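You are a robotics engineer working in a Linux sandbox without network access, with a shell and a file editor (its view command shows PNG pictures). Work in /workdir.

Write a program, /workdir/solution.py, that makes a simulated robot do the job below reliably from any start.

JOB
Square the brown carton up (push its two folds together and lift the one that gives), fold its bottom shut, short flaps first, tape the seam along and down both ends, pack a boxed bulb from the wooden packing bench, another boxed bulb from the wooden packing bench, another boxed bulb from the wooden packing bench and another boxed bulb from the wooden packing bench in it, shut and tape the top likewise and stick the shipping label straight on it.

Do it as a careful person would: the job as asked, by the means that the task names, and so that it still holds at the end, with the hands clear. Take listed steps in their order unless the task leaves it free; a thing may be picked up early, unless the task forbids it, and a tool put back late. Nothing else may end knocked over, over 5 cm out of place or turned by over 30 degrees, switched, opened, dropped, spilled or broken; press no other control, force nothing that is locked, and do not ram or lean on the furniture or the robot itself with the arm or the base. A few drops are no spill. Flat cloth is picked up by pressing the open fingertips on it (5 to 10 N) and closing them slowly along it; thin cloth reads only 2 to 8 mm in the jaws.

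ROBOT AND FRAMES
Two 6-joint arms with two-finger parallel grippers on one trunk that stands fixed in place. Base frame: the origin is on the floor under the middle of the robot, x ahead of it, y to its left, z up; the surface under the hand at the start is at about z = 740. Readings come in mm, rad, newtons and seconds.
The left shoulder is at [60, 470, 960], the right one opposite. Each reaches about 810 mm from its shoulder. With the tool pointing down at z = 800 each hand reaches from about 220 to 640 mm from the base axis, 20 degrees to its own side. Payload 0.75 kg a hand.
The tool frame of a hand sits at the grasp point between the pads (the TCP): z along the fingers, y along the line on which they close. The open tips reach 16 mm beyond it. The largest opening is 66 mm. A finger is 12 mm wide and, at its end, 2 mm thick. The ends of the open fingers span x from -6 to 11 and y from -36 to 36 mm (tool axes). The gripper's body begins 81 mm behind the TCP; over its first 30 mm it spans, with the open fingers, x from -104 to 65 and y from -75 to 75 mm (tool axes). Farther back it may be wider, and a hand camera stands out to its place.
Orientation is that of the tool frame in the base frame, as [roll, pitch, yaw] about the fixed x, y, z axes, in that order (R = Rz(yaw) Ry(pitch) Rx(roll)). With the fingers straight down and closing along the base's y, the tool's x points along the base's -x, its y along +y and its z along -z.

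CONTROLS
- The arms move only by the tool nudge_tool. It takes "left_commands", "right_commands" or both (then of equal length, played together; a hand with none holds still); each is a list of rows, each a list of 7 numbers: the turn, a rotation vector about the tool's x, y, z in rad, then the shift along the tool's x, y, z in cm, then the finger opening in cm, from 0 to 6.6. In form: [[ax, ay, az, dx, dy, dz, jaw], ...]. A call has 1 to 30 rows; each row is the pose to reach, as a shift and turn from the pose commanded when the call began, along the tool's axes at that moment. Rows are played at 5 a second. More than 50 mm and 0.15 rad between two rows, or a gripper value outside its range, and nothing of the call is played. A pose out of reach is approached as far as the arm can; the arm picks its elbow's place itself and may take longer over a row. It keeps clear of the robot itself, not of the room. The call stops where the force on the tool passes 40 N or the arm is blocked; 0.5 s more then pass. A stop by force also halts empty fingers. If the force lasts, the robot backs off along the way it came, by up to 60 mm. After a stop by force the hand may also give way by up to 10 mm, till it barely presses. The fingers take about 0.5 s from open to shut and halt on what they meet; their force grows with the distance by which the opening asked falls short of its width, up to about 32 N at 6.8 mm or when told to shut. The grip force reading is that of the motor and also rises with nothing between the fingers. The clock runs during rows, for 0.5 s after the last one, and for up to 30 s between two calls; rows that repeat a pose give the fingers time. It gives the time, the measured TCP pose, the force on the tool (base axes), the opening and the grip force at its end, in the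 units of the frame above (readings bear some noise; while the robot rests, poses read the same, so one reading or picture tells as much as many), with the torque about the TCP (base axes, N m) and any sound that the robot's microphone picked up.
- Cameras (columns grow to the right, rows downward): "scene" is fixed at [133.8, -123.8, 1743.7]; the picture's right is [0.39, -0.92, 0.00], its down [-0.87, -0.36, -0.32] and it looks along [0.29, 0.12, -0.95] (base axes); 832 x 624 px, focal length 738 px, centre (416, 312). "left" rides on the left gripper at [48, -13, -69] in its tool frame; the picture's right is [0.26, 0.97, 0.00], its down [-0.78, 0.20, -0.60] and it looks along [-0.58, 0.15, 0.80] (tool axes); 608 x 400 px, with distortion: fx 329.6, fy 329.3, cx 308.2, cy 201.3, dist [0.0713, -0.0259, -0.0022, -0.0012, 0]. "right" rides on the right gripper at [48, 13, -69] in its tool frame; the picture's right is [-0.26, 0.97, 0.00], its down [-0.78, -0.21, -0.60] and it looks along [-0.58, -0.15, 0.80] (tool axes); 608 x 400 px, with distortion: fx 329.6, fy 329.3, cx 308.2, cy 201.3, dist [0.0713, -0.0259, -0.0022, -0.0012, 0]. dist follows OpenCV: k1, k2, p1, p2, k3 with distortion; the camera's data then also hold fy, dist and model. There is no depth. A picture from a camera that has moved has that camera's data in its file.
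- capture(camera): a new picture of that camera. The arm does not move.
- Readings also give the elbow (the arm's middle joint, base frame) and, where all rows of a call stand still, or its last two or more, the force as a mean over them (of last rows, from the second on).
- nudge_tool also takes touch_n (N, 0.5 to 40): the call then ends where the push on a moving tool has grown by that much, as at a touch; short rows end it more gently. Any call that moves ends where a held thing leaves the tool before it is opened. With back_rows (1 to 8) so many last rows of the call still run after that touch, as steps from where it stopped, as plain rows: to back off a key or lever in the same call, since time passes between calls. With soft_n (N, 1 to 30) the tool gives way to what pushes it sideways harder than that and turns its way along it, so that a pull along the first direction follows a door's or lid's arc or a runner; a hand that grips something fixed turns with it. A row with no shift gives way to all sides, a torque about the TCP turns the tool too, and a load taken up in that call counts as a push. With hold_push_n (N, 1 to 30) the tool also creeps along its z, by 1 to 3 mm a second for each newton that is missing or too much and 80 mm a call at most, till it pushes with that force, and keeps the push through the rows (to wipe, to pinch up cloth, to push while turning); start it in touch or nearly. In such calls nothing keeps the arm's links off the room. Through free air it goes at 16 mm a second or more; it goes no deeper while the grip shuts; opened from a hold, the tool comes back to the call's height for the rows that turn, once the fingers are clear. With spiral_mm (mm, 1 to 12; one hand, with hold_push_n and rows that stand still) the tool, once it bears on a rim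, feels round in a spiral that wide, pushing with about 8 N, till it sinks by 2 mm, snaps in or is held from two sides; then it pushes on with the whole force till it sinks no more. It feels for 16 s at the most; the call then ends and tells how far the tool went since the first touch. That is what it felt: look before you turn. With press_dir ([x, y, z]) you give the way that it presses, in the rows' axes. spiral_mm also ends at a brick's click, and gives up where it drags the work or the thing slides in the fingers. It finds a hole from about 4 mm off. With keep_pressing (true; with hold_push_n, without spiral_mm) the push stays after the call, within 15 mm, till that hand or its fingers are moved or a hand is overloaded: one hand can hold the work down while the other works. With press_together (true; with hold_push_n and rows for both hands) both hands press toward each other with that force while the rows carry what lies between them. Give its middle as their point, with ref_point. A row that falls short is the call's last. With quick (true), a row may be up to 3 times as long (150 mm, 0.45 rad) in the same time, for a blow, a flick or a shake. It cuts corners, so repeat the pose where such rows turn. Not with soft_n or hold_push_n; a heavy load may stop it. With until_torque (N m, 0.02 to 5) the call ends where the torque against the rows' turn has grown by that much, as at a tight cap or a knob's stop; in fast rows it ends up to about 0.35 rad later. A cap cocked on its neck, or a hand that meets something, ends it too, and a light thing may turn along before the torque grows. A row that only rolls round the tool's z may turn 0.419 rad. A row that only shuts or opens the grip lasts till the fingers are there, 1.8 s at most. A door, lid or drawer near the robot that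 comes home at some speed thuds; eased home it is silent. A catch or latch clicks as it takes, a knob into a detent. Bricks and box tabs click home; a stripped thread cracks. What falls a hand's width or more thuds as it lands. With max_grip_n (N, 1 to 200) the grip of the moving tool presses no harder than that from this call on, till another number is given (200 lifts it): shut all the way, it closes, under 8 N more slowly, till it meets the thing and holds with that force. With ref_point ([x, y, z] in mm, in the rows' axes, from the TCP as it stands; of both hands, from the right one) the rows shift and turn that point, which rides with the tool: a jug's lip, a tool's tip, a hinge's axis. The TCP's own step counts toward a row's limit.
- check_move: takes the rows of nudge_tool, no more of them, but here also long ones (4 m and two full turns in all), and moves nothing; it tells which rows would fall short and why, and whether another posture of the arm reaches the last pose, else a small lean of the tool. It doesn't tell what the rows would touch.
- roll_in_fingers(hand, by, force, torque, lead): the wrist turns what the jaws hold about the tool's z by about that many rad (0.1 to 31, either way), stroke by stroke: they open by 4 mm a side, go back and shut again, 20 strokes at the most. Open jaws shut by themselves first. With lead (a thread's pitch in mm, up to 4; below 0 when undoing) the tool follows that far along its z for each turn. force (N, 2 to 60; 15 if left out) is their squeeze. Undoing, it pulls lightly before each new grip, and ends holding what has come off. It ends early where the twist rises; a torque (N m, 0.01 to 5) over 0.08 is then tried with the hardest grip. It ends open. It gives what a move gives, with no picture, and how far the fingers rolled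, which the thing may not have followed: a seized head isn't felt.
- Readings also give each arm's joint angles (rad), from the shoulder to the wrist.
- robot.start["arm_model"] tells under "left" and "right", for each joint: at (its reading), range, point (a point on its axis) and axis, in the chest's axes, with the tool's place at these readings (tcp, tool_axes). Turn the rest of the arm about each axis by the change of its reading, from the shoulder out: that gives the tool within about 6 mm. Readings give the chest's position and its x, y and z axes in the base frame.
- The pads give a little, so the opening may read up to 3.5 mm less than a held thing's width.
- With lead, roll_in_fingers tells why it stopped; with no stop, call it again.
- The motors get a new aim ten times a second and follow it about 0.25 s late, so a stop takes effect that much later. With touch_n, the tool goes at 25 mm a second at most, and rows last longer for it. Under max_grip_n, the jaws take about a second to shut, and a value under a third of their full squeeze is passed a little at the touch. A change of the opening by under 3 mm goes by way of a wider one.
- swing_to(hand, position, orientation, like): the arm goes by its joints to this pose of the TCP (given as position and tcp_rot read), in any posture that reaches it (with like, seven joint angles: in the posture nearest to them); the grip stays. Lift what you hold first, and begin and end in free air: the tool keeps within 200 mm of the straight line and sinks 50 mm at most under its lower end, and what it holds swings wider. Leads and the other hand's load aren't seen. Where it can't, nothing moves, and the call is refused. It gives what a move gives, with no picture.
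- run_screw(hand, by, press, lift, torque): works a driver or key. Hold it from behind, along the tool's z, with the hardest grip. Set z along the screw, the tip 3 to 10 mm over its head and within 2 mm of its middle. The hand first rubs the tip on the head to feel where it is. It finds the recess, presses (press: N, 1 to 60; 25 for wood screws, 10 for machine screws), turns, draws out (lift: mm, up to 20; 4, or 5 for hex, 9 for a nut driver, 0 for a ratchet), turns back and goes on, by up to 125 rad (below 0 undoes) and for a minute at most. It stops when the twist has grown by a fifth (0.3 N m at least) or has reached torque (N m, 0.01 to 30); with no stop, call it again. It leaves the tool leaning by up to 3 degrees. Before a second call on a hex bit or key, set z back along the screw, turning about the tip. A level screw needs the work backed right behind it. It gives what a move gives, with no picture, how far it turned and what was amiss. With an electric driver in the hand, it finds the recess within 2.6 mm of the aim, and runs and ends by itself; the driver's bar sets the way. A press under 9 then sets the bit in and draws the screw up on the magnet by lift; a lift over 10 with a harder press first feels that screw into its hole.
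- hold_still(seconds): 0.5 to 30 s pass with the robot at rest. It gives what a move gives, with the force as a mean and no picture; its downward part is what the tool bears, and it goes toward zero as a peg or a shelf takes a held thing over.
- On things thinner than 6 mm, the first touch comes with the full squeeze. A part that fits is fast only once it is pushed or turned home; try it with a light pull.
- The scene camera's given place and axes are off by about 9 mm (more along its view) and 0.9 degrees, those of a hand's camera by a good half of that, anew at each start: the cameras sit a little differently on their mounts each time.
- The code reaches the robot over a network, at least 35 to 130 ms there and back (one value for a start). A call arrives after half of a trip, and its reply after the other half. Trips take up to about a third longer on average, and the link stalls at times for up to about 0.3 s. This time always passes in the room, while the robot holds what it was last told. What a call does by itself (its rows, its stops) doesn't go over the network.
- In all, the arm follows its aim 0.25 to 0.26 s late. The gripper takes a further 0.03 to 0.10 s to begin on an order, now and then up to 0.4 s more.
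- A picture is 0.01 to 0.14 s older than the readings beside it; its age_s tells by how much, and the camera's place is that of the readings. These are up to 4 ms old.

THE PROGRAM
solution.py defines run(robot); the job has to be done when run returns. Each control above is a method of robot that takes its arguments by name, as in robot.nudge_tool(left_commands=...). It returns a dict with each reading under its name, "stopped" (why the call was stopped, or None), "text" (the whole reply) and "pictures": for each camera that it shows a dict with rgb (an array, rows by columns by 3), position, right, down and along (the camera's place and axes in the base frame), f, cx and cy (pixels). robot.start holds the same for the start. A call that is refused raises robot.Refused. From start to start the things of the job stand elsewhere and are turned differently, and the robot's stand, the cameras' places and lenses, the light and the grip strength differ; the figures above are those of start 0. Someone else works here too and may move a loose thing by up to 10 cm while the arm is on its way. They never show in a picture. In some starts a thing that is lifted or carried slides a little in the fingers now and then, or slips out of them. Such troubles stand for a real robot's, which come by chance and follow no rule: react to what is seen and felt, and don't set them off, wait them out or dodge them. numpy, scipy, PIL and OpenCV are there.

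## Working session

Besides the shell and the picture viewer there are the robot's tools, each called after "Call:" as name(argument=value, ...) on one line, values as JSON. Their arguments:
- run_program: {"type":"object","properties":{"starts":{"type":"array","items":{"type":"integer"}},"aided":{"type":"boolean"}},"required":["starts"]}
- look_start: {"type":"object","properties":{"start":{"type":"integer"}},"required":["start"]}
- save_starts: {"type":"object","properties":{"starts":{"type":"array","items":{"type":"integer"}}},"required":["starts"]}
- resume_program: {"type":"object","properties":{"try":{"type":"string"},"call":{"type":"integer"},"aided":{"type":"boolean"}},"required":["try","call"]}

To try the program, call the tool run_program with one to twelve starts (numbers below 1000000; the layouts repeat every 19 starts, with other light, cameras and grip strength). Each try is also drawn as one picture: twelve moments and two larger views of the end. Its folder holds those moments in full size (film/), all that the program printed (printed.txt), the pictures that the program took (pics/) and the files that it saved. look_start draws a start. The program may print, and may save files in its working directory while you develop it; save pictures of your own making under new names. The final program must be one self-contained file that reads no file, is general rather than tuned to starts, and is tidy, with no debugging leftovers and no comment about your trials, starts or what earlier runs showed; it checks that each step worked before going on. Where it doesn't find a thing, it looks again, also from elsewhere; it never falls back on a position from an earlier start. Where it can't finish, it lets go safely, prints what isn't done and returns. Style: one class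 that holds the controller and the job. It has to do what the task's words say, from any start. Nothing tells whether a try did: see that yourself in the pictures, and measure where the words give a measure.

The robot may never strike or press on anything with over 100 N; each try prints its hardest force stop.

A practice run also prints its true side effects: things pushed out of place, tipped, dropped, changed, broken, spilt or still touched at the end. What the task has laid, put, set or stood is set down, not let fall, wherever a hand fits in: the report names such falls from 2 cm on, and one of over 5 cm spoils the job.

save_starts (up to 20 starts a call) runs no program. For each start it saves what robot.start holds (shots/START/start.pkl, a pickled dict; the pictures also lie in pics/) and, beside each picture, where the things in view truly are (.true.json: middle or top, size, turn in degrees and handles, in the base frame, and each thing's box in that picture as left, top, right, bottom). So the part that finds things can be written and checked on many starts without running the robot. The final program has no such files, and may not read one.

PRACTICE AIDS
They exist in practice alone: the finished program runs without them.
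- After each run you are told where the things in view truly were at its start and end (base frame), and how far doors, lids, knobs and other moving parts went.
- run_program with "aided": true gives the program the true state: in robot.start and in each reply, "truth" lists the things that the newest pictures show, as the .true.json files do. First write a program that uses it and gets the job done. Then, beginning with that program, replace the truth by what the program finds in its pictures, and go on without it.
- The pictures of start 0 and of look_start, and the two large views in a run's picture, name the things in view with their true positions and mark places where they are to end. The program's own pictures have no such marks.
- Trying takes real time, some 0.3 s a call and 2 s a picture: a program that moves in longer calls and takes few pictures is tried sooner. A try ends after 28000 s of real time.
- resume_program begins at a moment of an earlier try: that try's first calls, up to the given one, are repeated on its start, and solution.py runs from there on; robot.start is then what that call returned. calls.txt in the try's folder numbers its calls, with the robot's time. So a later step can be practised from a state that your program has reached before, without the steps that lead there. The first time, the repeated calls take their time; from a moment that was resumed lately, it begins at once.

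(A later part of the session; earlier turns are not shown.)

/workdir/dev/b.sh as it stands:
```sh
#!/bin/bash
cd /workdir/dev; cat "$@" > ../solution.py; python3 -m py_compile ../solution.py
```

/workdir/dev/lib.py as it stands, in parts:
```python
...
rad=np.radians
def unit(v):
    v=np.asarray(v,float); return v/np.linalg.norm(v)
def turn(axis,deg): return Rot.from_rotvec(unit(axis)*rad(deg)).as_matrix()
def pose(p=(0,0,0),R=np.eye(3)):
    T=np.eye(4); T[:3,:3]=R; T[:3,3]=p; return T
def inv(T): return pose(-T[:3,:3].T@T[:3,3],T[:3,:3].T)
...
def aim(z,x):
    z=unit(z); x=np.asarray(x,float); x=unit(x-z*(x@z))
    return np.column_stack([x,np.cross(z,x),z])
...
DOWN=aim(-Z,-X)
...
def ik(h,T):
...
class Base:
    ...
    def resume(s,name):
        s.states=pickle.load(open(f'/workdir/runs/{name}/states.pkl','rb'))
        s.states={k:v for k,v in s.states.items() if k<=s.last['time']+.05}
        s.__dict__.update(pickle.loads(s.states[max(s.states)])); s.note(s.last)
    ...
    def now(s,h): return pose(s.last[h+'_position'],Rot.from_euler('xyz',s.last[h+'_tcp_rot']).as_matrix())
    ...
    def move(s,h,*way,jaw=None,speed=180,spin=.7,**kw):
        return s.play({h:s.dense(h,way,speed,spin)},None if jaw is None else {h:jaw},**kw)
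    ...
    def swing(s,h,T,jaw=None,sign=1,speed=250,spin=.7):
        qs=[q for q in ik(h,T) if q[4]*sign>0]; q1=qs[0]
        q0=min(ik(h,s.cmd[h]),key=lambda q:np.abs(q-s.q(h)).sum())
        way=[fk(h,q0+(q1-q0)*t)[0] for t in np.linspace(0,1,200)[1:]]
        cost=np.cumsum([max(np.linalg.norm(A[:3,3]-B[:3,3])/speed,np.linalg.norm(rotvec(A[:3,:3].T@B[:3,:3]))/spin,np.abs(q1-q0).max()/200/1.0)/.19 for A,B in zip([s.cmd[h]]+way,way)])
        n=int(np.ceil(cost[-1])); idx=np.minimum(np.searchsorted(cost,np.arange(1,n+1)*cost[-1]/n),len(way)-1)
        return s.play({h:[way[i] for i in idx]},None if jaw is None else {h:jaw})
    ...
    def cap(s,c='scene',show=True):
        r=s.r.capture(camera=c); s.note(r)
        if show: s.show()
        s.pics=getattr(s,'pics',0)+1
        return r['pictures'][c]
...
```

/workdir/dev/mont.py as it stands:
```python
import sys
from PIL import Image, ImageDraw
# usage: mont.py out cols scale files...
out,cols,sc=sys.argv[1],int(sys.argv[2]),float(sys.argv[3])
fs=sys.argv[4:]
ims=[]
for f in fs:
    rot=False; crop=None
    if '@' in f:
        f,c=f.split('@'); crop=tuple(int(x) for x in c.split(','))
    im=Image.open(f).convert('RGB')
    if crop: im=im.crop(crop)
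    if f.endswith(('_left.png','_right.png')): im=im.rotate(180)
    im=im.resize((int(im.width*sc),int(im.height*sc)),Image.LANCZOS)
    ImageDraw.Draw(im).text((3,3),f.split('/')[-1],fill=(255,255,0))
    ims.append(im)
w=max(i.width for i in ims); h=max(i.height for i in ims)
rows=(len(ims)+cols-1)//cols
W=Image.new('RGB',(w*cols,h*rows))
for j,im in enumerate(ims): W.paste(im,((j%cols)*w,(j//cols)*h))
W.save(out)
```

Call:
resume_program(try="015_start10", call=33, aided=true)

```text
start 10: the program ran to its end; ended at 80 s after 28 calls; force stops 0; side effects: tape gun is still touched; picture: runs/016_start10/film.png
truly, at the start (base frame, mm): brown carton middle [390.0, -40.0, 742.0], turned -90.0 degrees; boxed bulb middle [467.0, 173.0, 764.0], turned 148.0 degrees; brown carton inside top [340.0, -40.0, 823.0], turned -90.0 degrees; boxed bulb middle [309.0, 265.0, 764.0], turned -4.0 degrees; boxed bulb middle [435.0, 264.0, 764.0], turned 5.0 degrees; boxed bulb middle [303.0, 170.0, 764.0], turned 3.0 degrees; shipping label middle [575.0, 215.0, 815.0], turned -90.0 degrees; brown carton left bottom flap middle [298.0, 0.0, 748.0], turned to 0.0 degrees (shut 90.0, open 0.0); brown carton front bottom flap middle [294.0, -40.0, 742.0], turned to 0.0 degrees (shut 90.0, open 0.0); label feeder middle [601.0, 215.0, 777.0], turned -90.0 degrees; brown carton left wall middle [390.0, 0.0, 748.0], turned to 2.0 degrees (shut 90.0, open 0.0); brown carton back bottom flap middle [294.0, -200.0, 751.0], turned to 0.0 degrees (shut 90.0, open 0.0); brown carton back wall middle [390.0, -200.0, 751.0], turned to 178.0 degrees (shut 90.0, open 0.0); brown carton left top flap middle [482.0, 0.0, 748.0], turned to 0.0 degrees (shut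 90.0, open 0.0); brown carton front top flap middle [486.0, -40.0, 742.0], turned to 0.0 degrees (shut 90.0, open 0.0); brown carton back top flap middle [486.0, -200.0, 751.0], turned to 0.0 degrees (shut 90.0, open 0.0)
truly, at the end (base frame, mm): boxed bulb middle [467.0, 173.0, 764.0], turned 148.0 degrees; brown carton inside top [342.0, -43.0, 823.0], turned -90.0 degrees; boxed bulb middle [309.0, 265.0, 764.0], turned -4.0 degrees; boxed bulb middle [435.0, 264.0, 764.0], turned 5.0 degrees; boxed bulb middle [303.0, 170.0, 764.0], turned 3.0 degrees; shipping label middle [575.0, 215.0, 815.0], turned -90.0 degrees; red tape gun middle [422.0, -142.0, 951.0], turned -94.0 degrees; brown carton left bottom flap middle [299.0, -3.0, 748.0], turned to 0.3 degrees (shut 90.0, open 0.0); brown carton left wall middle [391.0, -3.0, 748.0], turned to 2.0 degrees (shut 90.0, open 0.0); brown carton front bottom flap middle [295.0, -43.0, 742.0], turned to 0.0 degrees (shut 90.0, open 0.0); brown carton left top flap middle [484.0, -3.0, 748.0], turned to 0.0 degrees (shut 90.0, open 0.0); brown carton front top flap middle [488.0, -43.0, 742.0], turned to 0.0 degrees (shut 90.0, open 0.0); brown carton back bottom flap middle [295.0, -203.0, 751.0], turned to 0.0 degrees (shut 90.0, open 0.0); carton leaflet middle [642.0, -90.0, 873.0], turned -90.0 degrees; brown carton back wall middle [392.0, -203.0, 751.0], turned to 178.0 degrees (shut 90.0, open 0.0); brown carton back top flap middle [488.0, -203.0, 751.0], turned to 0.0 degrees (shut 90.0, open 0.0)
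truly, parts that move: brown carton left bottom flap turns from 90 (shut) to 0 (open) degrees: 0 at the start, 0 to 0.3 on the way, 0.3 at the end; brown carton front bottom flap turns from 90 (shut) to 0 (open) degrees: 0 at the start, 0 to 0 on the way, 0 at the end; brown carton left wall turns from 90 (shut) to 0 (open) degrees: 2 at the start, 2 to 2 on the way, 2 at the end; brown carton back bottom flap turns from 90 (shut) to 0 (open) degrees: 0 at the start, 0 to 0 on the way, 0 at the end; brown carton back wall turns from 90 (shut) to 0 (open) degrees: 178 at the start, 178 to 178 on the way, 178 at the end; brown carton left top flap turns from 90 (shut) to 0 (open) degrees: 0 at the start, 0 to 0 on the way, 0 at the end; brown carton front top flap turns from 90 (shut) to 0 (open) degrees: 0 at the start, 0 to 0 on the way, 0 at the end; brown carton back top flap turns from 90 (shut) to 0 (open) degrees: 0 at the start, 0 to 0 on the way, 0 at the end
w 21.8 20.7
   T: red tape gun[397.0, -299.0, 891.0] y93.0 t89
   >> right hand out of reach, approached as far as the arm can: row 2 (row 2: joint 6 at its end (1 is at the shoulder); short by 5.0 mm and 0.017 rad)
794.0452578766119
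t68.1 r p[ 397. -314.  958.] e[0. 0. 0.] er[0. 0. 0.] F[ 2.6  2.3 -4. ] M[-0.17  0.08  0.05] jaw 21.8 20.8
   T: red tape gun[396.0, -300.0, 889.0] y93.0 t89
   >> right hand out of reach, approached as far as the arm can: row 2 (row 2: joint 6 at its end (1 is at the shoulder); short by 6.0 mm and 0.017 rad)
t69.5 r p[ 398. -305.  960.] e[0. 0. 0.] er[0. 0. 0.] F[-0.4  0.9 -3. ] M[-0.16  0.07  0.06] jaw 21.8 21.1
   T: red tape gun[399.0, -289.0, 890.0] y90.0 t90
   >> right hand out of reach, approached as far as the arm can: row 3 (row 3: joint 6 at its end (1 is at the shoulder); short by 5.0 mm and 0.035 rad)
t71.0 r p[ 396. -292.  964.] e[0. 0. 0.] er[0. 0. 0.] F[-2.1 -1.3 -4. ] M[-0.15 -0.1  -0.01] jaw 21.8 20.4
   T: red tape gun[396.0, -272.0, 896.0] y90.0 t89
   >> right hand out of reach, approached as far as the arm can: row 4 (row 4: joint 6 at its end (1 is at the shoulder); short by 4.0 mm and 0.035 rad)
---- 50
t74.3 r p[ 404. -114.  985.] e[4.  3.6 3. ] er[ 1.2 -0.2 -0.9] F[-3.1 -4.1 -4.7] M[0.36 0.05 0.01] jaw 21.8 20.9
   T: red tape gun[403.0, -174.0, 940.0] y-92.0 t89
t75.8 r p[ 406. -112.  979.] e[0. 0. 0.] er[0. 0. 0.] F[-0.9  1.  -2.5] M[ 0.25 -0.01 -0.06] jaw 21.8 21.2
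   T: red tape gun[404.0, -172.0, 933.0] y-92.0 t89
   >> right hand out of reach, approached as far as the arm can: row 4 (row 4: the arm would meet the other arm; short by 4.0 mm and 0.0 rad)
801.3671491213713
t76.6 r p[ 406. -112.  979.] e[0. 0. 0.] er[0. 0. 0.] F[-0.3 -0.6 -3.2] M[ 0.25 -0.03 -0.01] jaw 21.8 21.4
   >> right hand out of reach, approached as far as the arm can: row 1 (row 1: the arm would meet the other arm; short by 4.0 mm and 0.0 rad)
t77.6 r p[ 406. -112.  976.] e[0. 0. 0.] er[0. 0. 0.] F[-1.7 -3.6 -3.8] M[ 0.34 -0.03  0.07] jaw 21.8 20.6
   T: red tape gun[404.0, -172.0, 931.0] y-92.0 t89
   >> right hand out of reach, approached as far as the arm can: row 1 (row 1: the arm would meet the other arm; short by 4.0 mm and 0.0 rad)
t80.3 r p[423. -80. 994.] e[0. 0. 0.] er[0. 0. 0.] F[  0.1 -17.6  -5.2] M[ 1.04 -0.21  1.89] jaw 21.8 21.1
   T: red tape gun[422.0, -142.0, 951.0] y-94.0 t86
   >> right hand out of reach, approached as far as the arm can: row 10 (row 10: the arm is stretched; short by 3.0 mm and 0.0 rad)
```

```bash
cd /workdir; P=runs/016_start10/pics; head -40 runs/016_start10/printed.txt | cut -c1-170;  python dev/mont.py /tmp/m.png 3 0.85 $P/*_left.png
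```

```text
---- 80
t43.0 r p[ 397. -217. 1000.] e[-2.7  1.6 -9.6] er[-1.   1.4  0.2] F[ 3.3  2.9 -3.2] M[ 0.13  0.07 -0.11] jaw 21.8 21.5
   T: bbf=0 brown carton[391.0, -43.0, 742.0] y-90.0 t0 btf=0 bw=178 fbf=0 ftf=0 in[342.0, -43.0, 823.0] y-90.0 lbf=0 ltf=0 lw=2 red tape gun[394.0, -250.0, 933.0] y-103.
t45.8 r p[ 398. -219.  978.] e[0. 0. 0.] er[0. 0. 0.] F[-1.1 -1.6 -0.3] M[ 0.24 -0.15  0.07] jaw 21.8 20.9
   T: brown carton[391.0, -43.0, 746.0] y-90.0 t2 in[342.0, -46.0, 828.0] y-90.0 red tape gun[396.0, -251.0, 911.0] y-96.0 t89
   STOP stopped in row 11 (right hand): the force on the tool changed by as much as was asked; the commanded pose now 
775.0373608941557
t47.2 r p[ 403. -216.  977.] e[ 2.6  2.9 13.5] er[ 0.2 -0.9  1.2] F[-1.2 -1.2 11.8] M[-0.2   0.18 -0.09] jaw 21.8 21.1
   T: red tape gun[402.0, -248.0, 911.0] y-95.0 t89
t50.4 r p[ 409. -156.  978.] e[ 8.8 -7.1 14.5] er[-0.8 -1.6  1.4] F[-1.4 -4.2 13.1] M[-0.49 -0.13 -0.01] jaw 21.8 20.7
   T: red tape gun[408.0, -191.0, 914.0] y-97.0 t88
t52.5 r p[ 399. -150.  993.] e[-1.1 -1.4 -9.9] er[-1.   1.1 -0. ] F[-1.6 -1.5 -6.4] M[ 0.24 -0.09  0.04] jaw 21.8 20.9
   T: in[342.0, -43.0, 823.0] y-90.0 red tape gun[394.0, -184.0, 928.0] y-111.0 t86
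---- 105
t54.9 r p[ 402. -305.  985.] e[ 2.  -0.3 -6.4] er[-1.2  1.1  1. ] F[ 2.8  2.  -3.7] M[-0.03  0.03  0.03] jaw 21.8 20.5
   T: red tape gun[397.0, -307.0, 913.0] y106.0 t86
t57.8 r p[ 401. -305.  956.] e[0. 0. 0.] er[0. 0. 0.] F[ 1.1 -0.6  0.1] M[ 0.42 -0.19 -0.01] jaw 21.8 21.3
   T: in[342.0, -46.0, 828.0] y-90.0 red tape gun[398.0, -304.0, 885.0] y98.0 t88
   STOP stopped in row 12 (right hand): the force on the tool changed by as much as was asked; the commanded pose now 
772.3609387000231
t59.1 r p[ 402. -303.  955.] e[2.1 1.2 7.9] er[ 0.6 -0.6 -0.9] F[ 1.1 -0.5  4.5] M[0.49 0.12 0.04] jaw 21.8 21.7
   T: red tape gun[401.0, -302.0, 883.0] y93.0 t89
   T: red tape gun[401.0, -301.0, 883.0] y93.0 t89
t62.3 r p[ 401. -236.  954.] e[ 0.6 -1.2  7. ] er[ 1.  -0.7 -1. ] F[-1.3 -2.3  3. ] M[ 0.73 -0.11  0.05] jaw 22.1 20.7
   T: in[342.0, -43.0, 823.0] y-90.0 red tape gun[401.0, -233.0, 882.0] y90.0 t90
t64.2 r p[ 397. -237.  968.] e[ -3.2  -2.2 -13.6] er[-1.9  1.4  0.5] F[ 0.   0.9 -6.8] M[ 0.01 -0.13  0.03] jaw 22.1 21.1
   T: red tape gun[394.0, -237.0, 896.0] y99.0 t87
---- 122
t66.0 r p[ 398. -312.  962.] e[0. 0. 0.] er[0. 0. 0.] F[ 3.5  2.3 -3.7] M[-0.1   0.06  0.02] jaw 21.8 21.1
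   T: red tape gun[397.0, -299.0, 892.0] y94.0 t89
   >> right hand out of reach, approached as far as the arm can: row 5 (row 5: joint 6 at its end (1 is at the shoulder); short by 8.0 mm and 0.017 rad)
t67.1 r p[ 398. -313.  961.] e[0. 0. 0.] er[0. 0. 0.] F[ 2.2  0.9 -3.9] M[-0.15  0.03  0.03] jaw 21.8 20.7
   T: red tape gun[397.0, -299.0, 891.0] y93.0 t89
   >> right hand out of reach, approached as far as the arm can: row 2 (row 2: joint 6 at its end (1 is at the shoulder); short by 5.0 mm and 0.017 rad)
794.0452578766119
t68.1 r p[ 397. -314.  958.] e[0. 0. 0.] er[0. 0. 0.] F[ 2.6  2.3 -4. ] M[-0.17  0.08  0.05] jaw 21.8 20.8
   T: red tape gun[396.0, -300.0, 889.0] y93.0 t89
   >> right hand out of reach, approached as far as the arm can: row 2 (row 2: joint 6 at its end (1 is at the shoulder); short by 6.0 mm and 0.017 rad)
t69.5 r p[ 398. -305.  960.] e[0. 0. 0.] er[0. 0. 0.] F[-0.4  0.9 -3. ] M[-0.16  0.07  0.06] jaw 21.8 21.1
   T: red tape gun[399.0, -289.0, 890.0] y90.0 t90
```

View /tmp/m.png

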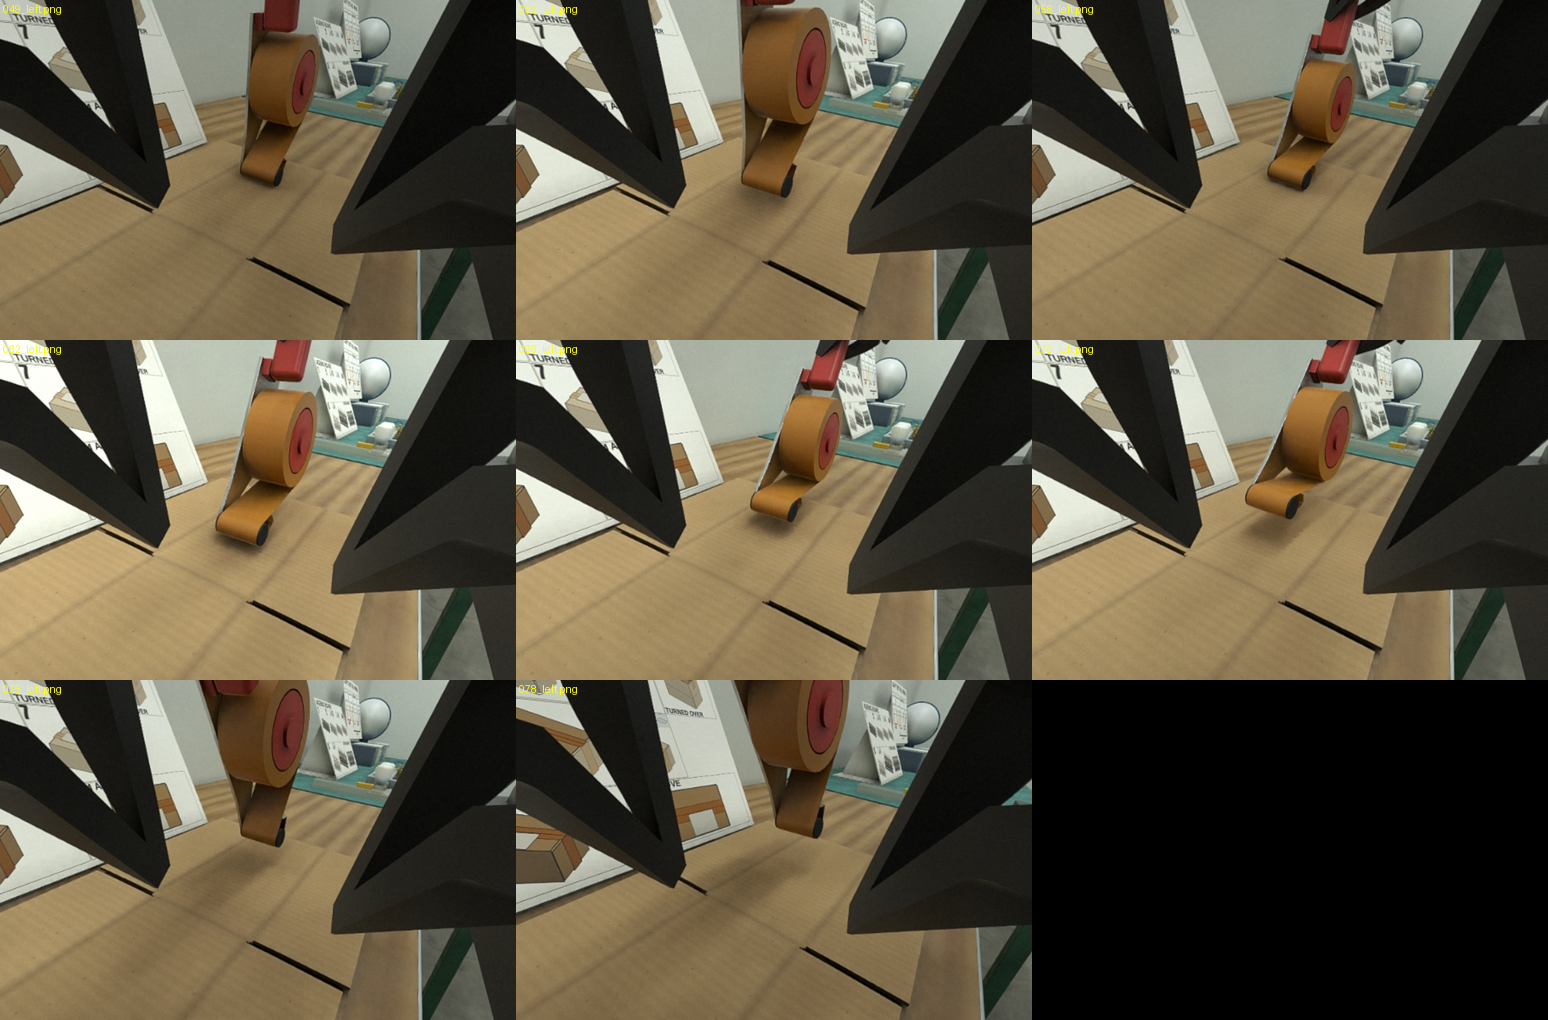

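```bash
cd /workdir; cat > /tmp/t.py <<'EOF'
exec(open('/workdir/dev/lib.py').read())
def gunR(d,phi):
    d=unit(d); u=-(d*np.cos(rad(phi))+Z*np.sin(rad(phi))); w=np.cross(Z,d)
    return np.column_stack([u,np.cross(w,u),w])
def held(beta): return pose([-200,34,0],turn(Y,-beta)@DOWN)
for a in (60,90,120,150):
  for phi in (45,80,128):
    d=np.array([np.cos(rad(a)),np.sin(rad(a)),0])
    print(a,phi,ik('right',pose([400,-230,775],gunR(d,phi))@held(63)))
EOF
python /tmp/t.py
```

```text
60 45 []
60 80 [array([ 0.85,  0.24,  1.61, -0.51,  1.38, -1.69]), array([ 0.85,  0.24,  1.61,  2.64, -1.38,  1.45])]
60 128 [array([ 0.43, -0.44,  2.76, -1.09,  0.06, -0.96]), array([ 0.43, -0.44,  2.76,  2.05, -0.06,  2.18])]
90 45 [array([ 1.09,  0.77,  1.03, -0.78,  1.77, -2.23]), array([ 1.09,  0.77,  1.03,  2.36, -1.77,  0.91])]
90 80 [array([ 0.83,  0.09,  1.82, -0.52,  1.08, -2.14]), array([ 0.83,  0.09,  1.82,  2.62, -1.08,  1.  ])]
90 128 [array([-0.08, -0.07,  2.43,  1.23,  0.67,  2.26]), array([-0.08, -0.07,  2.43, -1.91, -0.67, -0.88])]
120 45 [array([ 1.24,  0.39,  1.7 , -0.93,  1.32, -2.25]), array([ 1.24,  0.39,  1.7 ,  2.22, -1.32,  0.89])]
120 80 [array([ 0.74, -0.03,  1.97, -0.35,  0.79, -2.77]), array([ 0.74, -0.03,  1.97,  2.79, -0.79,  0.37])]
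120 128 [array([-0.08,  0.31,  1.88,  0.93,  1.09,  2.19]), array([-0.08,  0.31,  1.88, -2.21, -1.09, -0.95])]
150 45 [array([ 1.28,  0.02,  2.25, -1.18,  0.89, -2.3 ]), array([ 1.28,  0.02,  2.25,  1.96, -0.89,  0.84])]
150 80 [array([ 0.59, -0.06,  2.01,  0.1 ,  0.7 ,  2.58]), array([ 0.59, -0.06,  2.01, -3.04, -0.7 , -0.56])]
150 128 [array([0.06, 0.69, 1.22, 0.75, 1.53, 2.17]), array([ 0.06,  0.69,  1.22, -2.39, -1.53, -0.97])]
```

```bash
cd /workdir; cat > dev/e4.py <<'EOF'
def gunR(d,phi):
    d=unit(d); u=-(d*np.cos(rad(phi))+Z*np.sin(rad(phi))); w=np.cross(Z,d)
    return np.column_stack([u,np.cross(w,u),w])
def held(beta): return pose([-200,34,0],turn(Y,-beta)@DOWN)
def run(robot):
    s=Base(robot); s.resume('015_start10')
    H=held(63); z=s.z
    W=lambda y,z,phi,x=400: pose([x,y,z],gunR(Y,phi))@H
    s.move('left',pose([290,110,880],aim([0.15,-0.7,-1],[-0.35,1,0])))
    for phi,dz in ((45,10),(128,10)):
        print('----',phi)
        if phi>100:
            s.move('right',W(-260,z+100,80),speed=100,spin=.5)
            s.swing('right',W(-250,z+100,phi),spin=.5)
        s.move('right',W(-280,z+30,phi),speed=100,spin=.5)
        s.move('right',W(-280,z-40,phi),speed=20,touch_n=5)
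        z0=(s.now('right')@inv(H))[2,3]; print(z0)
        s.move('right',W(-280,z0-dz,phi),speed=20)
        s.cap('left')
        s.move('right',W(-210,z0-dz,phi),speed=30)
        s.cap('left')
        s.move('right',W(-210,z0+25,phi),speed=30)
        s.cap('left')
EOF
dev/b.sh lib.py e4.py
```

```text
(no output)
```

Call:
resume_program(try="015_start10", call=33, aided=true)

```text
start 10: the program ran to its end; ended at 85 s after 21 calls; force stops 0; side effects: tape gun is still touched; picture: runs/017_start10/film.png
truly, at the start (base frame, mm): brown carton middle [390.0, -40.0, 742.0], turned -90.0 degrees; boxed bulb middle [467.0, 173.0, 764.0], turned 148.0 degrees; brown carton inside top [340.0, -40.0, 823.0], turned -90.0 degrees; boxed bulb middle [309.0, 265.0, 764.0], turned -4.0 degrees; boxed bulb middle [435.0, 264.0, 764.0], turned 5.0 degrees; boxed bulb middle [303.0, 170.0, 764.0], turned 3.0 degrees; shipping label middle [575.0, 215.0, 815.0], turned -90.0 degrees; brown carton left bottom flap middle [298.0, 0.0, 748.0], turned to 0.0 degrees (shut 90.0, open 0.0); brown carton front bottom flap middle [294.0, -40.0, 742.0], turned to 0.0 degrees (shut 90.0, open 0.0); label feeder middle [601.0, 215.0, 777.0], turned -90.0 degrees; brown carton left wall middle [390.0, 0.0, 748.0], turned to 2.0 degrees (shut 90.0, open 0.0); brown carton back bottom flap middle [294.0, -200.0, 751.0], turned to 0.0 degrees (shut 90.0, open 0.0); brown carton back wall middle [390.0, -200.0, 751.0], turned to 178.0 degrees (shut 90.0, open 0.0); brown carton left top flap middle [482.0, 0.0, 748.0], turned to 0.0 degrees (shut 90.0, open 0.0); brown carton front top flap middle [486.0, -40.0, 742.0], turned to 0.0 degrees (shut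 90.0, open 0.0); brown carton back top flap middle [486.0, -200.0, 751.0], turned to 0.0 degrees (shut 90.0, open 0.0)
truly, at the end (base frame, mm): brown carton middle [391.0, -43.0, 742.0], turned -90.0 degrees; boxed bulb middle [467.0, 173.0, 764.0], turned 148.0 degrees; brown carton inside top [342.0, -43.0, 823.0], turned -90.0 degrees; boxed bulb middle [309.0, 265.0, 764.0], turned -4.0 degrees; boxed bulb middle [435.0, 264.0, 764.0], turned 5.0 degrees; boxed bulb middle [303.0, 170.0, 764.0], turned 3.0 degrees; shipping label middle [575.0, 215.0, 815.0], turned -90.0 degrees; red tape gun middle [398.0, -335.0, 847.0], turned 90.0 degrees; brown carton left bottom flap middle [299.0, -3.0, 748.0], turned to 0.3 degrees (shut 90.0, open 0.0); brown carton left wall middle [391.0, -3.0, 748.0], turned to 2.0 degrees (shut 90.0, open 0.0); brown carton front bottom flap middle [295.0, -43.0, 742.0], turned to 0.0 degrees (shut 90.0, open 0.0); brown carton right wall middle [392.0, -243.0, 745.0], turned to 2.0 degrees (shut 90.0, open 0.0); brown carton right top flap middle [484.0, -243.0, 745.0], turned to 0.1 degrees (shut 90.0, open 0.0); brown carton back wall middle [392.0, -203.0, 751.0], turned to 178.0 degrees (shut 90.0, open 0.0); brown carton back top flap middle [488.0, -203.0, 751.0], turned to 0.0 degrees (shut 90.0, open 0.0); brown carton back bottom flap middle [295.0, -203.0, 751.0], turned to 0.0 degrees (shut 90.0, open 0.0)
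truly, parts that move: brown carton left bottom flap turns from 90 (shut) to 0 (open) degrees: 0 at the start, 0 to 0.3 on the way, 0.3 at the end; brown carton front bottom flap turns from 90 (shut) to 0 (open) degrees: 0 at the start, 0 to 0 on the way, 0 at the end; brown carton left wall turns from 90 (shut) to 0 (open) degrees: 2 at the start, 2 to 2 on the way, 2 at the end; brown carton back bottom flap turns from 90 (shut) to 0 (open) degrees: 0 at the start, 0 to 0 on the way, 0 at the end; brown carton back wall turns from 90 (shut) to 0 (open) degrees: 178 at the start, 178 to 178 on the way, 178 at the end; brown carton left top flap turns from 90 (shut) to 0 (open) degrees: 0 at the start, 0 to 0 on the way, 0 at the end; brown carton front top flap turns from 90 (shut) to 0 (open) degrees: 0 at the start, 0 to 0 on the way, 0 at the end; brown carton back top flap turns from 90 (shut) to 0 (open) degrees: 0 at the start, 0 to 0 on the way, 0 at the end
 as was asked; the commanded pose now 
769.0889056658153
t49.2 r p[ 399. -163.  932.] e[-1.1  0.   7.9] er[-0.5  0.   0.5] F[-0.4  0.3  2.9] M[-0.39 -0.01 -0.04] jaw 21.8 21.0
   T: red tape gun[398.0, -229.0, 895.0] y-91.0 t89
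   T: brown carton[391.0, -43.0, 746.0] y-90.0 t2
t52.5 r p[401. -98. 930.] e[ 0.8 -5.   4.9] er[-1.3  0.3  0.2] F[-2.6 -5.3  1.6] M[-0.47 -0.05  0.06] jaw 21.8 20.7
   T: red tape gun[401.0, -164.0, 895.0] y-91.0 t89
t54.4 r p[399. -94. 949.] e[ -1.4  -1.2 -10.7] er[-0.8  0.5 -0.6] F[-1.3 -2.5 -4.9] M[0.4  0.04 0.05] jaw 21.8 20.8
   T: brown carton[391.0, -43.0, 742.0] y-90.0 t0 in[342.0, -43.0, 823.0] y-90.0 red tape gun[398.0, -159.0, 911.0] y-92.0 t89
---- 128
t57.4 r p[ 400. -257. 1075.] e[ 0.1  1.5 -4.4] er[-0.9  1.2 -0.2] F[ 3.   2.5 -3.1] M[ 0.09  0.02 -0.03] jaw 21.8 21.6
   T: red tape gun[398.0, -289.0, 1008.0] y-99.0 t89
t64.1 r p[ 385. -323. 1014.] e[-1.2 -1.4 -4.9] er[-0.8  1.5  0.6] F[ 2.8  1.5 -3.7] M[-0.27  0.25  0.04] jaw 21.8 21.2
   T: red tape gun[413.0, -284.0, 961.0] y34.0 t53
t70.8 r p[ 392. -375. 1007.] e[-1.6 -0.9 -3.4] er[-0.2  1.2  0.9] F[ 3.7 -0.1 -4.5] M[-0.07  0.13  0.1 ] jaw 21.8 20.7
   T: red tape gun[406.0, -369.0, 938.0] y89.0 t101
t73.4 r p[ 399. -402. 1010.] e[-1.  -1.9 -2.8] er[-0.5  0.9  1.2] F[ 1.9  0.2 -4.5] M[-0.25 -0.06  0.01] jaw 21.8 21.1
   T: red tape gun[400.0, -372.0, 947.0] y90.0 t90
t74.8 r p[ 398. -430.  948.] e[-2.5 -0.4  4.7] er[-0.3 -0.2  1.2] F[ 0.4  0.8 -2. ] M[-0.14  0.07  0.07] jaw 21.8 21.1
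   T: red tape gun[401.0, -400.0, 885.0] y88.0 t91
t79.0 r p[ 398. -429.  889.] e[0. 0. 0.] er[0. 0. 0.] F[ 0.5  0.2 -3.3] M[ 0.1  -0.08 -0.09] jaw 22.1 20.7
   T: brown carton[391.0, -43.0, 746.0] y-90.0 t2 in[342.0, -46.0, 828.0] y-90.0 red tape gun[402.0, -395.0, 829.0] y88.0 t89
   STOP stopped in row 17 (right hand): the force on the tool changed by as much as was asked; the commanded pose now 
757.6410247884096
t80.0 r p[ 402. -430.  890.] e[ 1.7 -0.4  5.4] er[ 1.1  0.1 -1.3] F[-1.1  1.   1.4] M[0.67 0.14 0.1 ] jaw 22.1 20.8
   T: red tape gun[406.0, -396.0, 829.0] y87.0 t90
t83.2 r p[ 409. -363.  895.] e[ 8.8 -3.3 10.3] er[ 0.5 -1.6 -1.2] F[-0.5 -1.6  9.1] M[0.48 0.01 0.13] jaw 22.1 21.1
   T: red tape gun[412.0, -331.0, 834.0] y89.0 t90
t85.2 r p[ 396. -363.  911.] e[-4.1 -3.5 -8.1] er[-1.3  0.3  0.5] F[ 0.7 -0.8 -6.5] M[-0.25 -0.07 -0.06] jaw 21.8 21.1
   T: brown carton[391.0, -43.0, 742.0] y-90.0 t0 in[342.0, -43.0, 823.0] y-90.0 red tape gun[398.0, -335.0, 847.0] y90.0 t90
```

```bash
cd /workdir; P=runs/017_start10/pics; python dev/mont.py /tmp/m.png 3 1.5 $(ls $P/*_left.png | sed 's/$/@150,130,470,400/')
```

```text
(no output)
```

View /tmp/m.png

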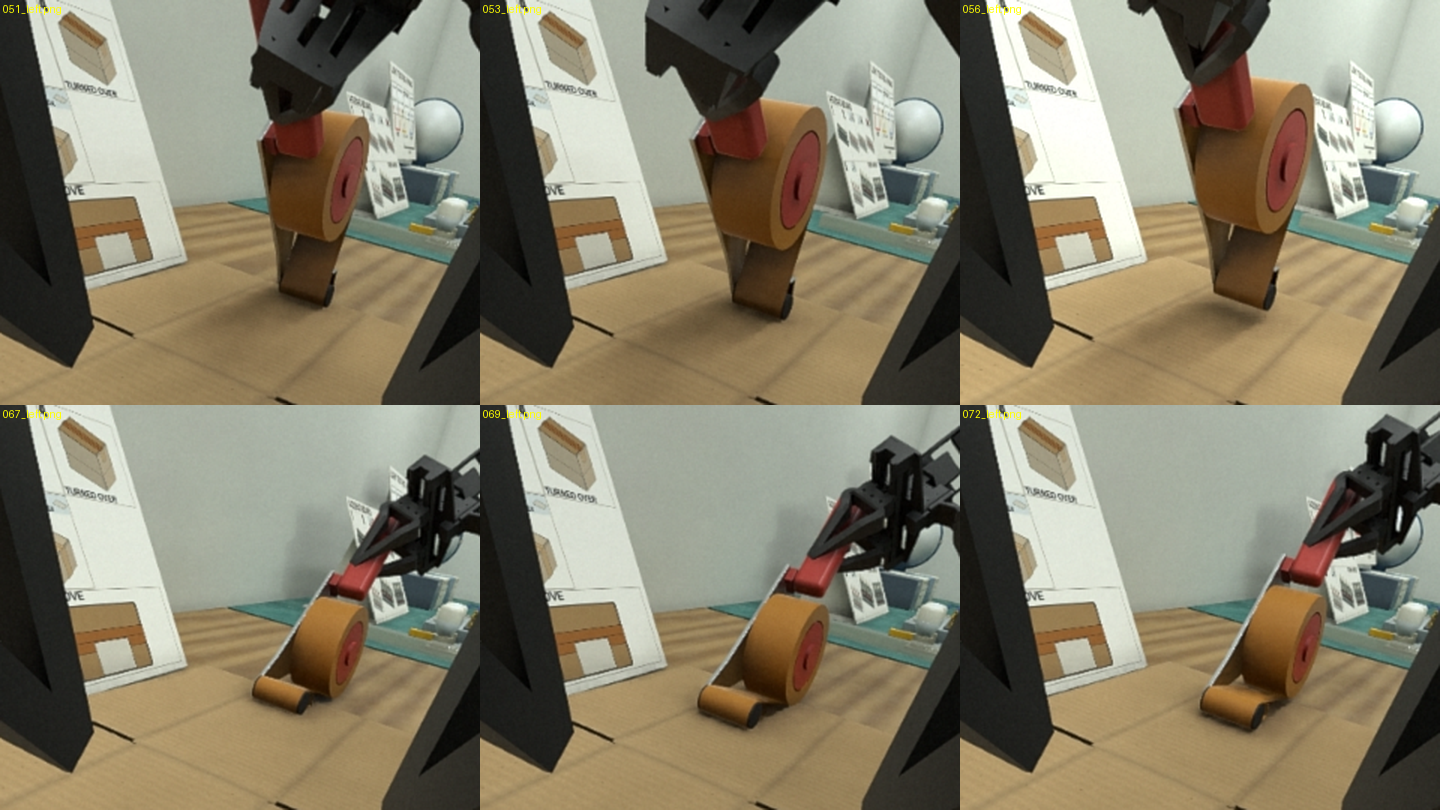

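```bash
cd /workdir; cat dev/e1.py; for r in 009 010 011; do echo == $r; tail -n +1 runs/${r}_start10/calls.txt | tr '\n' ';' | cut -c1-900; echo; done; cut -c1-200 runs/010_start10/printed.txt | tail -42; sed -n '/^def run/,$p' runs/009_start10/solution.py
```

```text
def run(robot):
    s=Base(robot)
    s.cap()
    R=aim([0,np.tan(rad(12)),-1],[-1,0,0])
    # relax the left hand
    s.both([lean(s.cmd['left'],deflect('left',joints(s.last,'left'),[0,8,0]))],[sh(s.cmd['right'],[0,0,0])],speed=20)
    s.move('left',sh(s.cmd['left'],[0,35,0]),speed=40)
    s.move('left',sh(s.cmd['left'],[-30,30,150]),speed=100); s.move('left',sh(s.cmd['left'],[0,150,50]))
    def C(a,dr=0):
        c=np.array(s.truth['right wall']['pivot']); return c+np.array([0,-np.cos(rad(a)),np.sin(rad(a))])*(160+dr)
    ang=lambda: s.truth['left wall']['now']
    off=s.cmd['right'][:3,3]-C(ang()); print(off)
    def arc(a0,a1,dr=0): s.move('right',*[pose(C(a,dr)+off,s.cmd['right'][:3,:3]) for a in np.linspace(a0,a1,6)[1:]],speed=70)
    arc(ang(),90); 
    robot.hold_still(seconds=15)
    arc(90,25)
    arc(25,120)
    arc(120,45)
    arc(45,120)
    s.cap()
== 009
1 2.6 s nudge_tool;2 4.1 s nudge_tool;3 4.2 s capture;4 6.5 s nudge_tool;5 9.3 s nudge_tool;6 10.8 s nudge_tool;7 10.9 s capture;8 12.6 s nudge_tool;9 12.7 s capture;10 14.2 s nudge_tool;11 15.8 s nudge_tool;12 17.5 s nudge_tool;13 19.4 s nudge_tool;

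== 010
1 2.6 s nudge_tool;2 4.1 s nudge_tool;3 4.2 s capture;4 6.5 s nudge_tool;5 9.3 s nudge_tool;6 10.8 s nudge_tool;7 10.9 s capture;8 12.6 s nudge_tool;9 12.7 s capture;10 14.2 s nudge_tool;11 15.8 s nudge_tool;12 17.5 s nudge_tool;13 19.4 s nudge_tool;14 19.6 s capture;15 20.7 s nudge_tool;16 21.8 s nudge_tool;17 22.9 s nudge_tool;18 23.9 s nudge_tool;19 25.0 s nudge_tool;20 26.0 s nudge_tool;21 27.1 s nudge_tool;22 28.1 s nudge_tool;23 30.0 s nudge_tool;24 32.2 s nudge_tool;25 34.5 s nudge_tool;26 35.9 s nudge_tool;27 37.4 s nudge_tool;28 38.8 s nudge_tool;29 38.9 s capture;30 41.0 s nudge_tool;31 46.6 s hold_still;32 46.8 s capture;

== 011
1 2.6 s nudge_tool;2 4.1 s nudge_tool;3 4.2 s capture;4 6.5 s nudge_tool;5 9.3 s nudge_tool;6 10.8 s nudge_tool;7 10.9 s capture;8 12.6 s nudge_tool;9 12.7 s capture;10 14.2 s nudge_tool;11 15.8 s nudge_tool;12 17.5 s nudge_tool;13 19.4 s nudge_tool;14 19.6 s capture;15 20.7 s nudge_tool;16 21.8 s nudge_tool;17 22.9 s nudge_tool;18 23.9 s nudge_tool;19 25.0 s nudge_tool;20 26.0 s nudge_tool;21 27.1 s nudge_tool;22 28.1 s nudge_tool;23 30.0 s nudge_tool;24 32.2 s nudge_tool;25 34.5 s nudge_tool;26 34.6 s capture;27 37.0 s nudge_tool;28 38.7 s nudge_tool;29 40.9 s nudge_tool;30 42.6 s nudge_tool;31 46.2 s nudge_tool;32 61.9 s hold_still;33 65.5 s nudge_tool;34 70.2 s nudge_tool;35 73.9 s nudge_tool;36 77.6 s nudge_tool;37 77.7 s capture;

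   T: bbf=0 brown carton[400.0, -37.0, 742.0] y-91.0 t0 btf=0 bw=175 fbf=0 in[351.0, -36.0, 824.0] y-91.0 lbf=0 ltf=0 lw=5 red tape gun[424.0, -448.0, 769.0] y5.0 t0 rw=5 shipping label[575.0, 215.0, 
t20.7 l p[404.  92. 760.] e[ 3.1  4.9 -1.3] er[ 0.4 -0.2  0.2] F[-0.2  2.6 -0.4] M[ 0.08  0.1  -0.12] jaw 0.0 16.4
t20.7 r p[ 392. -322.  765.] e[ 1.1 -4.5 -0.6] er[-0.3 -0.1 -0.1] F[-0.6 -4.  -0.6] M[-0.04 -0.04  0.06] jaw 0.0 15.9
   T: brown carton[400.0, -36.0, 742.0] y-91.0 t0
t21.8 l p[406.  92. 761.] e[ 7.6  9.9 -2. ] er[ 0.5 -0.   0.8] F[ 0.2  5.2 -1.2] M[ 0.12  0.11 -0.08] jaw 0.0 16.6
t21.8 r p[ 392. -322.  765.] e[ 1.9 -8.9 -1.2] er[-0.7 -0.  -0.3] F[ 0.7 -5.1  0.5] M[-0.04  0.05  0.09] jaw 0.0 15.5
   T: brown carton[401.0, -36.0, 743.0] y-91.0 t1 in[352.0, -35.0, 825.0] y-91.0
t22.9 l p[406.  93. 760.] e[10.8 15.2 -3.4] er[ 1.  -0.3  0.8] F[ 0.3  9.3 -0.1] M[ 0.16 -0.09 -0.1 ] jaw 0.0 16.7
t22.9 r p[ 393. -321.  765.] e[  3.2 -13.   -1.8] er[-0.8 -0.1 -0.3] F[-1.4 -7.9  0. ] M[-0.07 -0.14  0.11] jaw 0.0 15.5
   T: in[353.0, -35.0, 825.0] y-91.0
t23.9 l p[407.  93. 761.] e[14.5 20.5 -4.6] er[ 1.2 -0.3  1.3] F[ 1.4 10.9  0. ] M[ 0.2   0.07 -0.22] jaw 0.0 16.4
t23.9 r p[ 393. -321.  765.] e[  4.2 -17.5  -2.4] er[-1.1 -0.1 -0.5] F[ -1.9 -12.5   0.8] M[-0.05 -0.07  0.14] jaw 0.0 15.3
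   T: brown carton[402.0, -36.0, 743.0] y-91.0 t1
t25.0 l p[408.  94. 761.] e[19.1 26.5 -5.8] er[ 1.4 -0.4  1.5] F[ 0.3 14.4  0.3] M[ 0.28 -0.02 -0.24] jaw 0.0 16.7
t25.0 r p[ 394. -320.  766.] e[  6.  -21.2  -2.5] er[-1.  -0.2 -1. ] F[  0.4 -13.2   0.9] M[-0.06  0.07  0.23] jaw 0.0 15.1
   T: brown carton[404.0, -35.0, 743.0] y-91.0 t1 bw=174 in[355.0, -34.0, 825.0] y-91.0 lw=6 rw=6
t26.0 l p[409.  95. 761.] e[22.4 31.5 -7.1] er[ 1.8 -0.4  2. ] F[-0.4 17.  -0.3] M[ 0.24 -0.04 -0.18] jaw 0.0 16.3
t26.0 r p[ 394. -320.  766.] e[  7.2 -25.7  -3.1] er[-1.3 -0.2 -1.2] F[ -1.4 -17.1   1.3] M[-0.12 -0.07  0.21] jaw 0.0 15.2
   T: brown carton[404.0, -34.0, 743.0] y-91.0 t1
t27.1 l p[410.  95. 762.] e[26.5 36.4 -7.9] er[ 1.9 -0.2  2.5] F[-0.4 19.6  0.4] M[ 0.32  0.03 -0.3 ] jaw 0.0 16.3
t27.1 r p[ 394. -320.  766.] e[  7.7 -30.2  -3.7] er[-1.7 -0.1 -1.4] F[ -2.2 -19.4   1.3] M[-0.05 -0.16  0.22] jaw 0.0 15.3
   T: brown carton[405.0, -34.0, 743.0] y-91.0 t1 in[356.0, -34.0, 825.0] y-91.0
t28.1 l p[410.  95. 762.] e[30.  41.7 -9.2] er[ 2.4 -0.4  2.8] F[-2.3 23.6  0.4] M[ 0.38 -0.01 -0.25] jaw 0.0 16.9
t28.1 r p[ 396. -319.  767.] e[ 10.3 -34.2  -3.9] er[-1.5 -0.3 -1.8] F[ -0.4 -21.3   2.3] M[-0.08  0.04  0.31] jaw 0.0 15.6
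   T: brown carton[406.0, -34.0, 743.0] y-91.0 t0 in[356.0, -33.0, 825.0] y-91.0
t30.0 r p[ 399. -326.  798.] e[  3.1 -25.2  -8.9] er[-1.2  0.9 -2.1] F[  0.8 -13.1  -0.7] M[ 0.   -0.13  0.05] jaw 0.0 15.1
   T: brown carton[399.0, -46.0, 743.0] y-89.0 t1 bw=162 ftf=1 in[350.0, -47.0, 826.0] y-89.0 lw=18 rw=18
t32.2 r p[ 404. -301.  848.] e[  8.1 -28.8  -6.4] er[-1.3  0.5 -2.5] F[ -2.  -14.3   4.8] M[-0.11  0.03  0.08] jaw 0.0 16.1
   T: brown carton[400.0, -47.0, 743.0] y-88.0 t1 btf=0 bw=141 in[351.0, -49.0, 825.0] y-88.0 lw=39 rw=39
t34.5 r p[ 405. -247.  895.] e[  9.6 -16.6   4.6] er[-0.3 -0.8 -1.9] F[-3.4 -9.5 11.3] M[0.04 0.03 0.04] jaw 0.0 15.5
   T: brown carton[401.0, -48.0, 744.0] y-88.0 t1 bw=115 in[352.0, -51.0, 826.0] y-88.0 lw=65 rw=65
t35.9 l p[382. 116. 855.] e[ 1.5  2.9 -6.1] er[0.7 0.4 0.4] F[ 2.1 -1.2 -2.8] M[ 0.01 -0.05  0.08] jaw 0.0 16.7
   T: brown carton[387.0, -7.0, 800.0] y-86.0 t18 bw=112 in[339.0, -36.0, 878.0] y-86.0 lw=68 rw=68
t37.4 r p[ 396. -197.  905.] e[ 0.5 -5.5 -1.2] er[-0.5 -0.1 -0.4] F[-3.  -3.8 -0.7] M[ 0.05 -0.07 -0.02] jaw 0.0 15.0
   T: brown carton[386.0, -4.0, 796.0] y-87.0 t21 bw=96 in[340.0, -36.0, 873.0] y-87.0 lw=84 rw=84
t38.8 r p[ 396. -158.  910.] e[ 0.9 -7.9 -2.3] er[-0.7 -0.  -0.5] F[-2.6 -4.2 -1.3] M[ 0.06 -0.09  0.02] jaw 0.0 15.5
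   T: brown carton[387.0, -2.0, 791.0] y-86.0 t23 bw=80 in[342.0, -38.0, 868.0] y-86.0 lw=100 rw=100
   T: rbf=-0 rtf=0
t41.0 r p[ 394. -228.  905.] e[-1.9  2.2 -6.5] er[-0.8  0.7  0.1] F[ 3.1  2.3 -0.9] M[-0.05  0.06  0.04] jaw 0.0 16.0
   T: brown carton[384.0, -19.0, 742.0] y-92.0 t0 bw=145 lw=35 rw=35
   T: in[335.0, -17.0, 823.0] y-92.0
def run(robot):
    s=Base(robot)
    s.cap()
    s.move('right',sh(s.cmd['right'],[0,0,16]),speed=20)
    for k in range(6):
        dl=deflect('left',joints(s.last,'left'),[0,-4.5,0]); dr=deflect('right',joints(s.last,'right'),[0,4.5,0.15])
        ok=s.both([lean(s.cmd['left'],dl)],[lean(s.cmd['right'],dr)],speed=20)
        if not ok or s.truth['left wall']['now']>4: break
```

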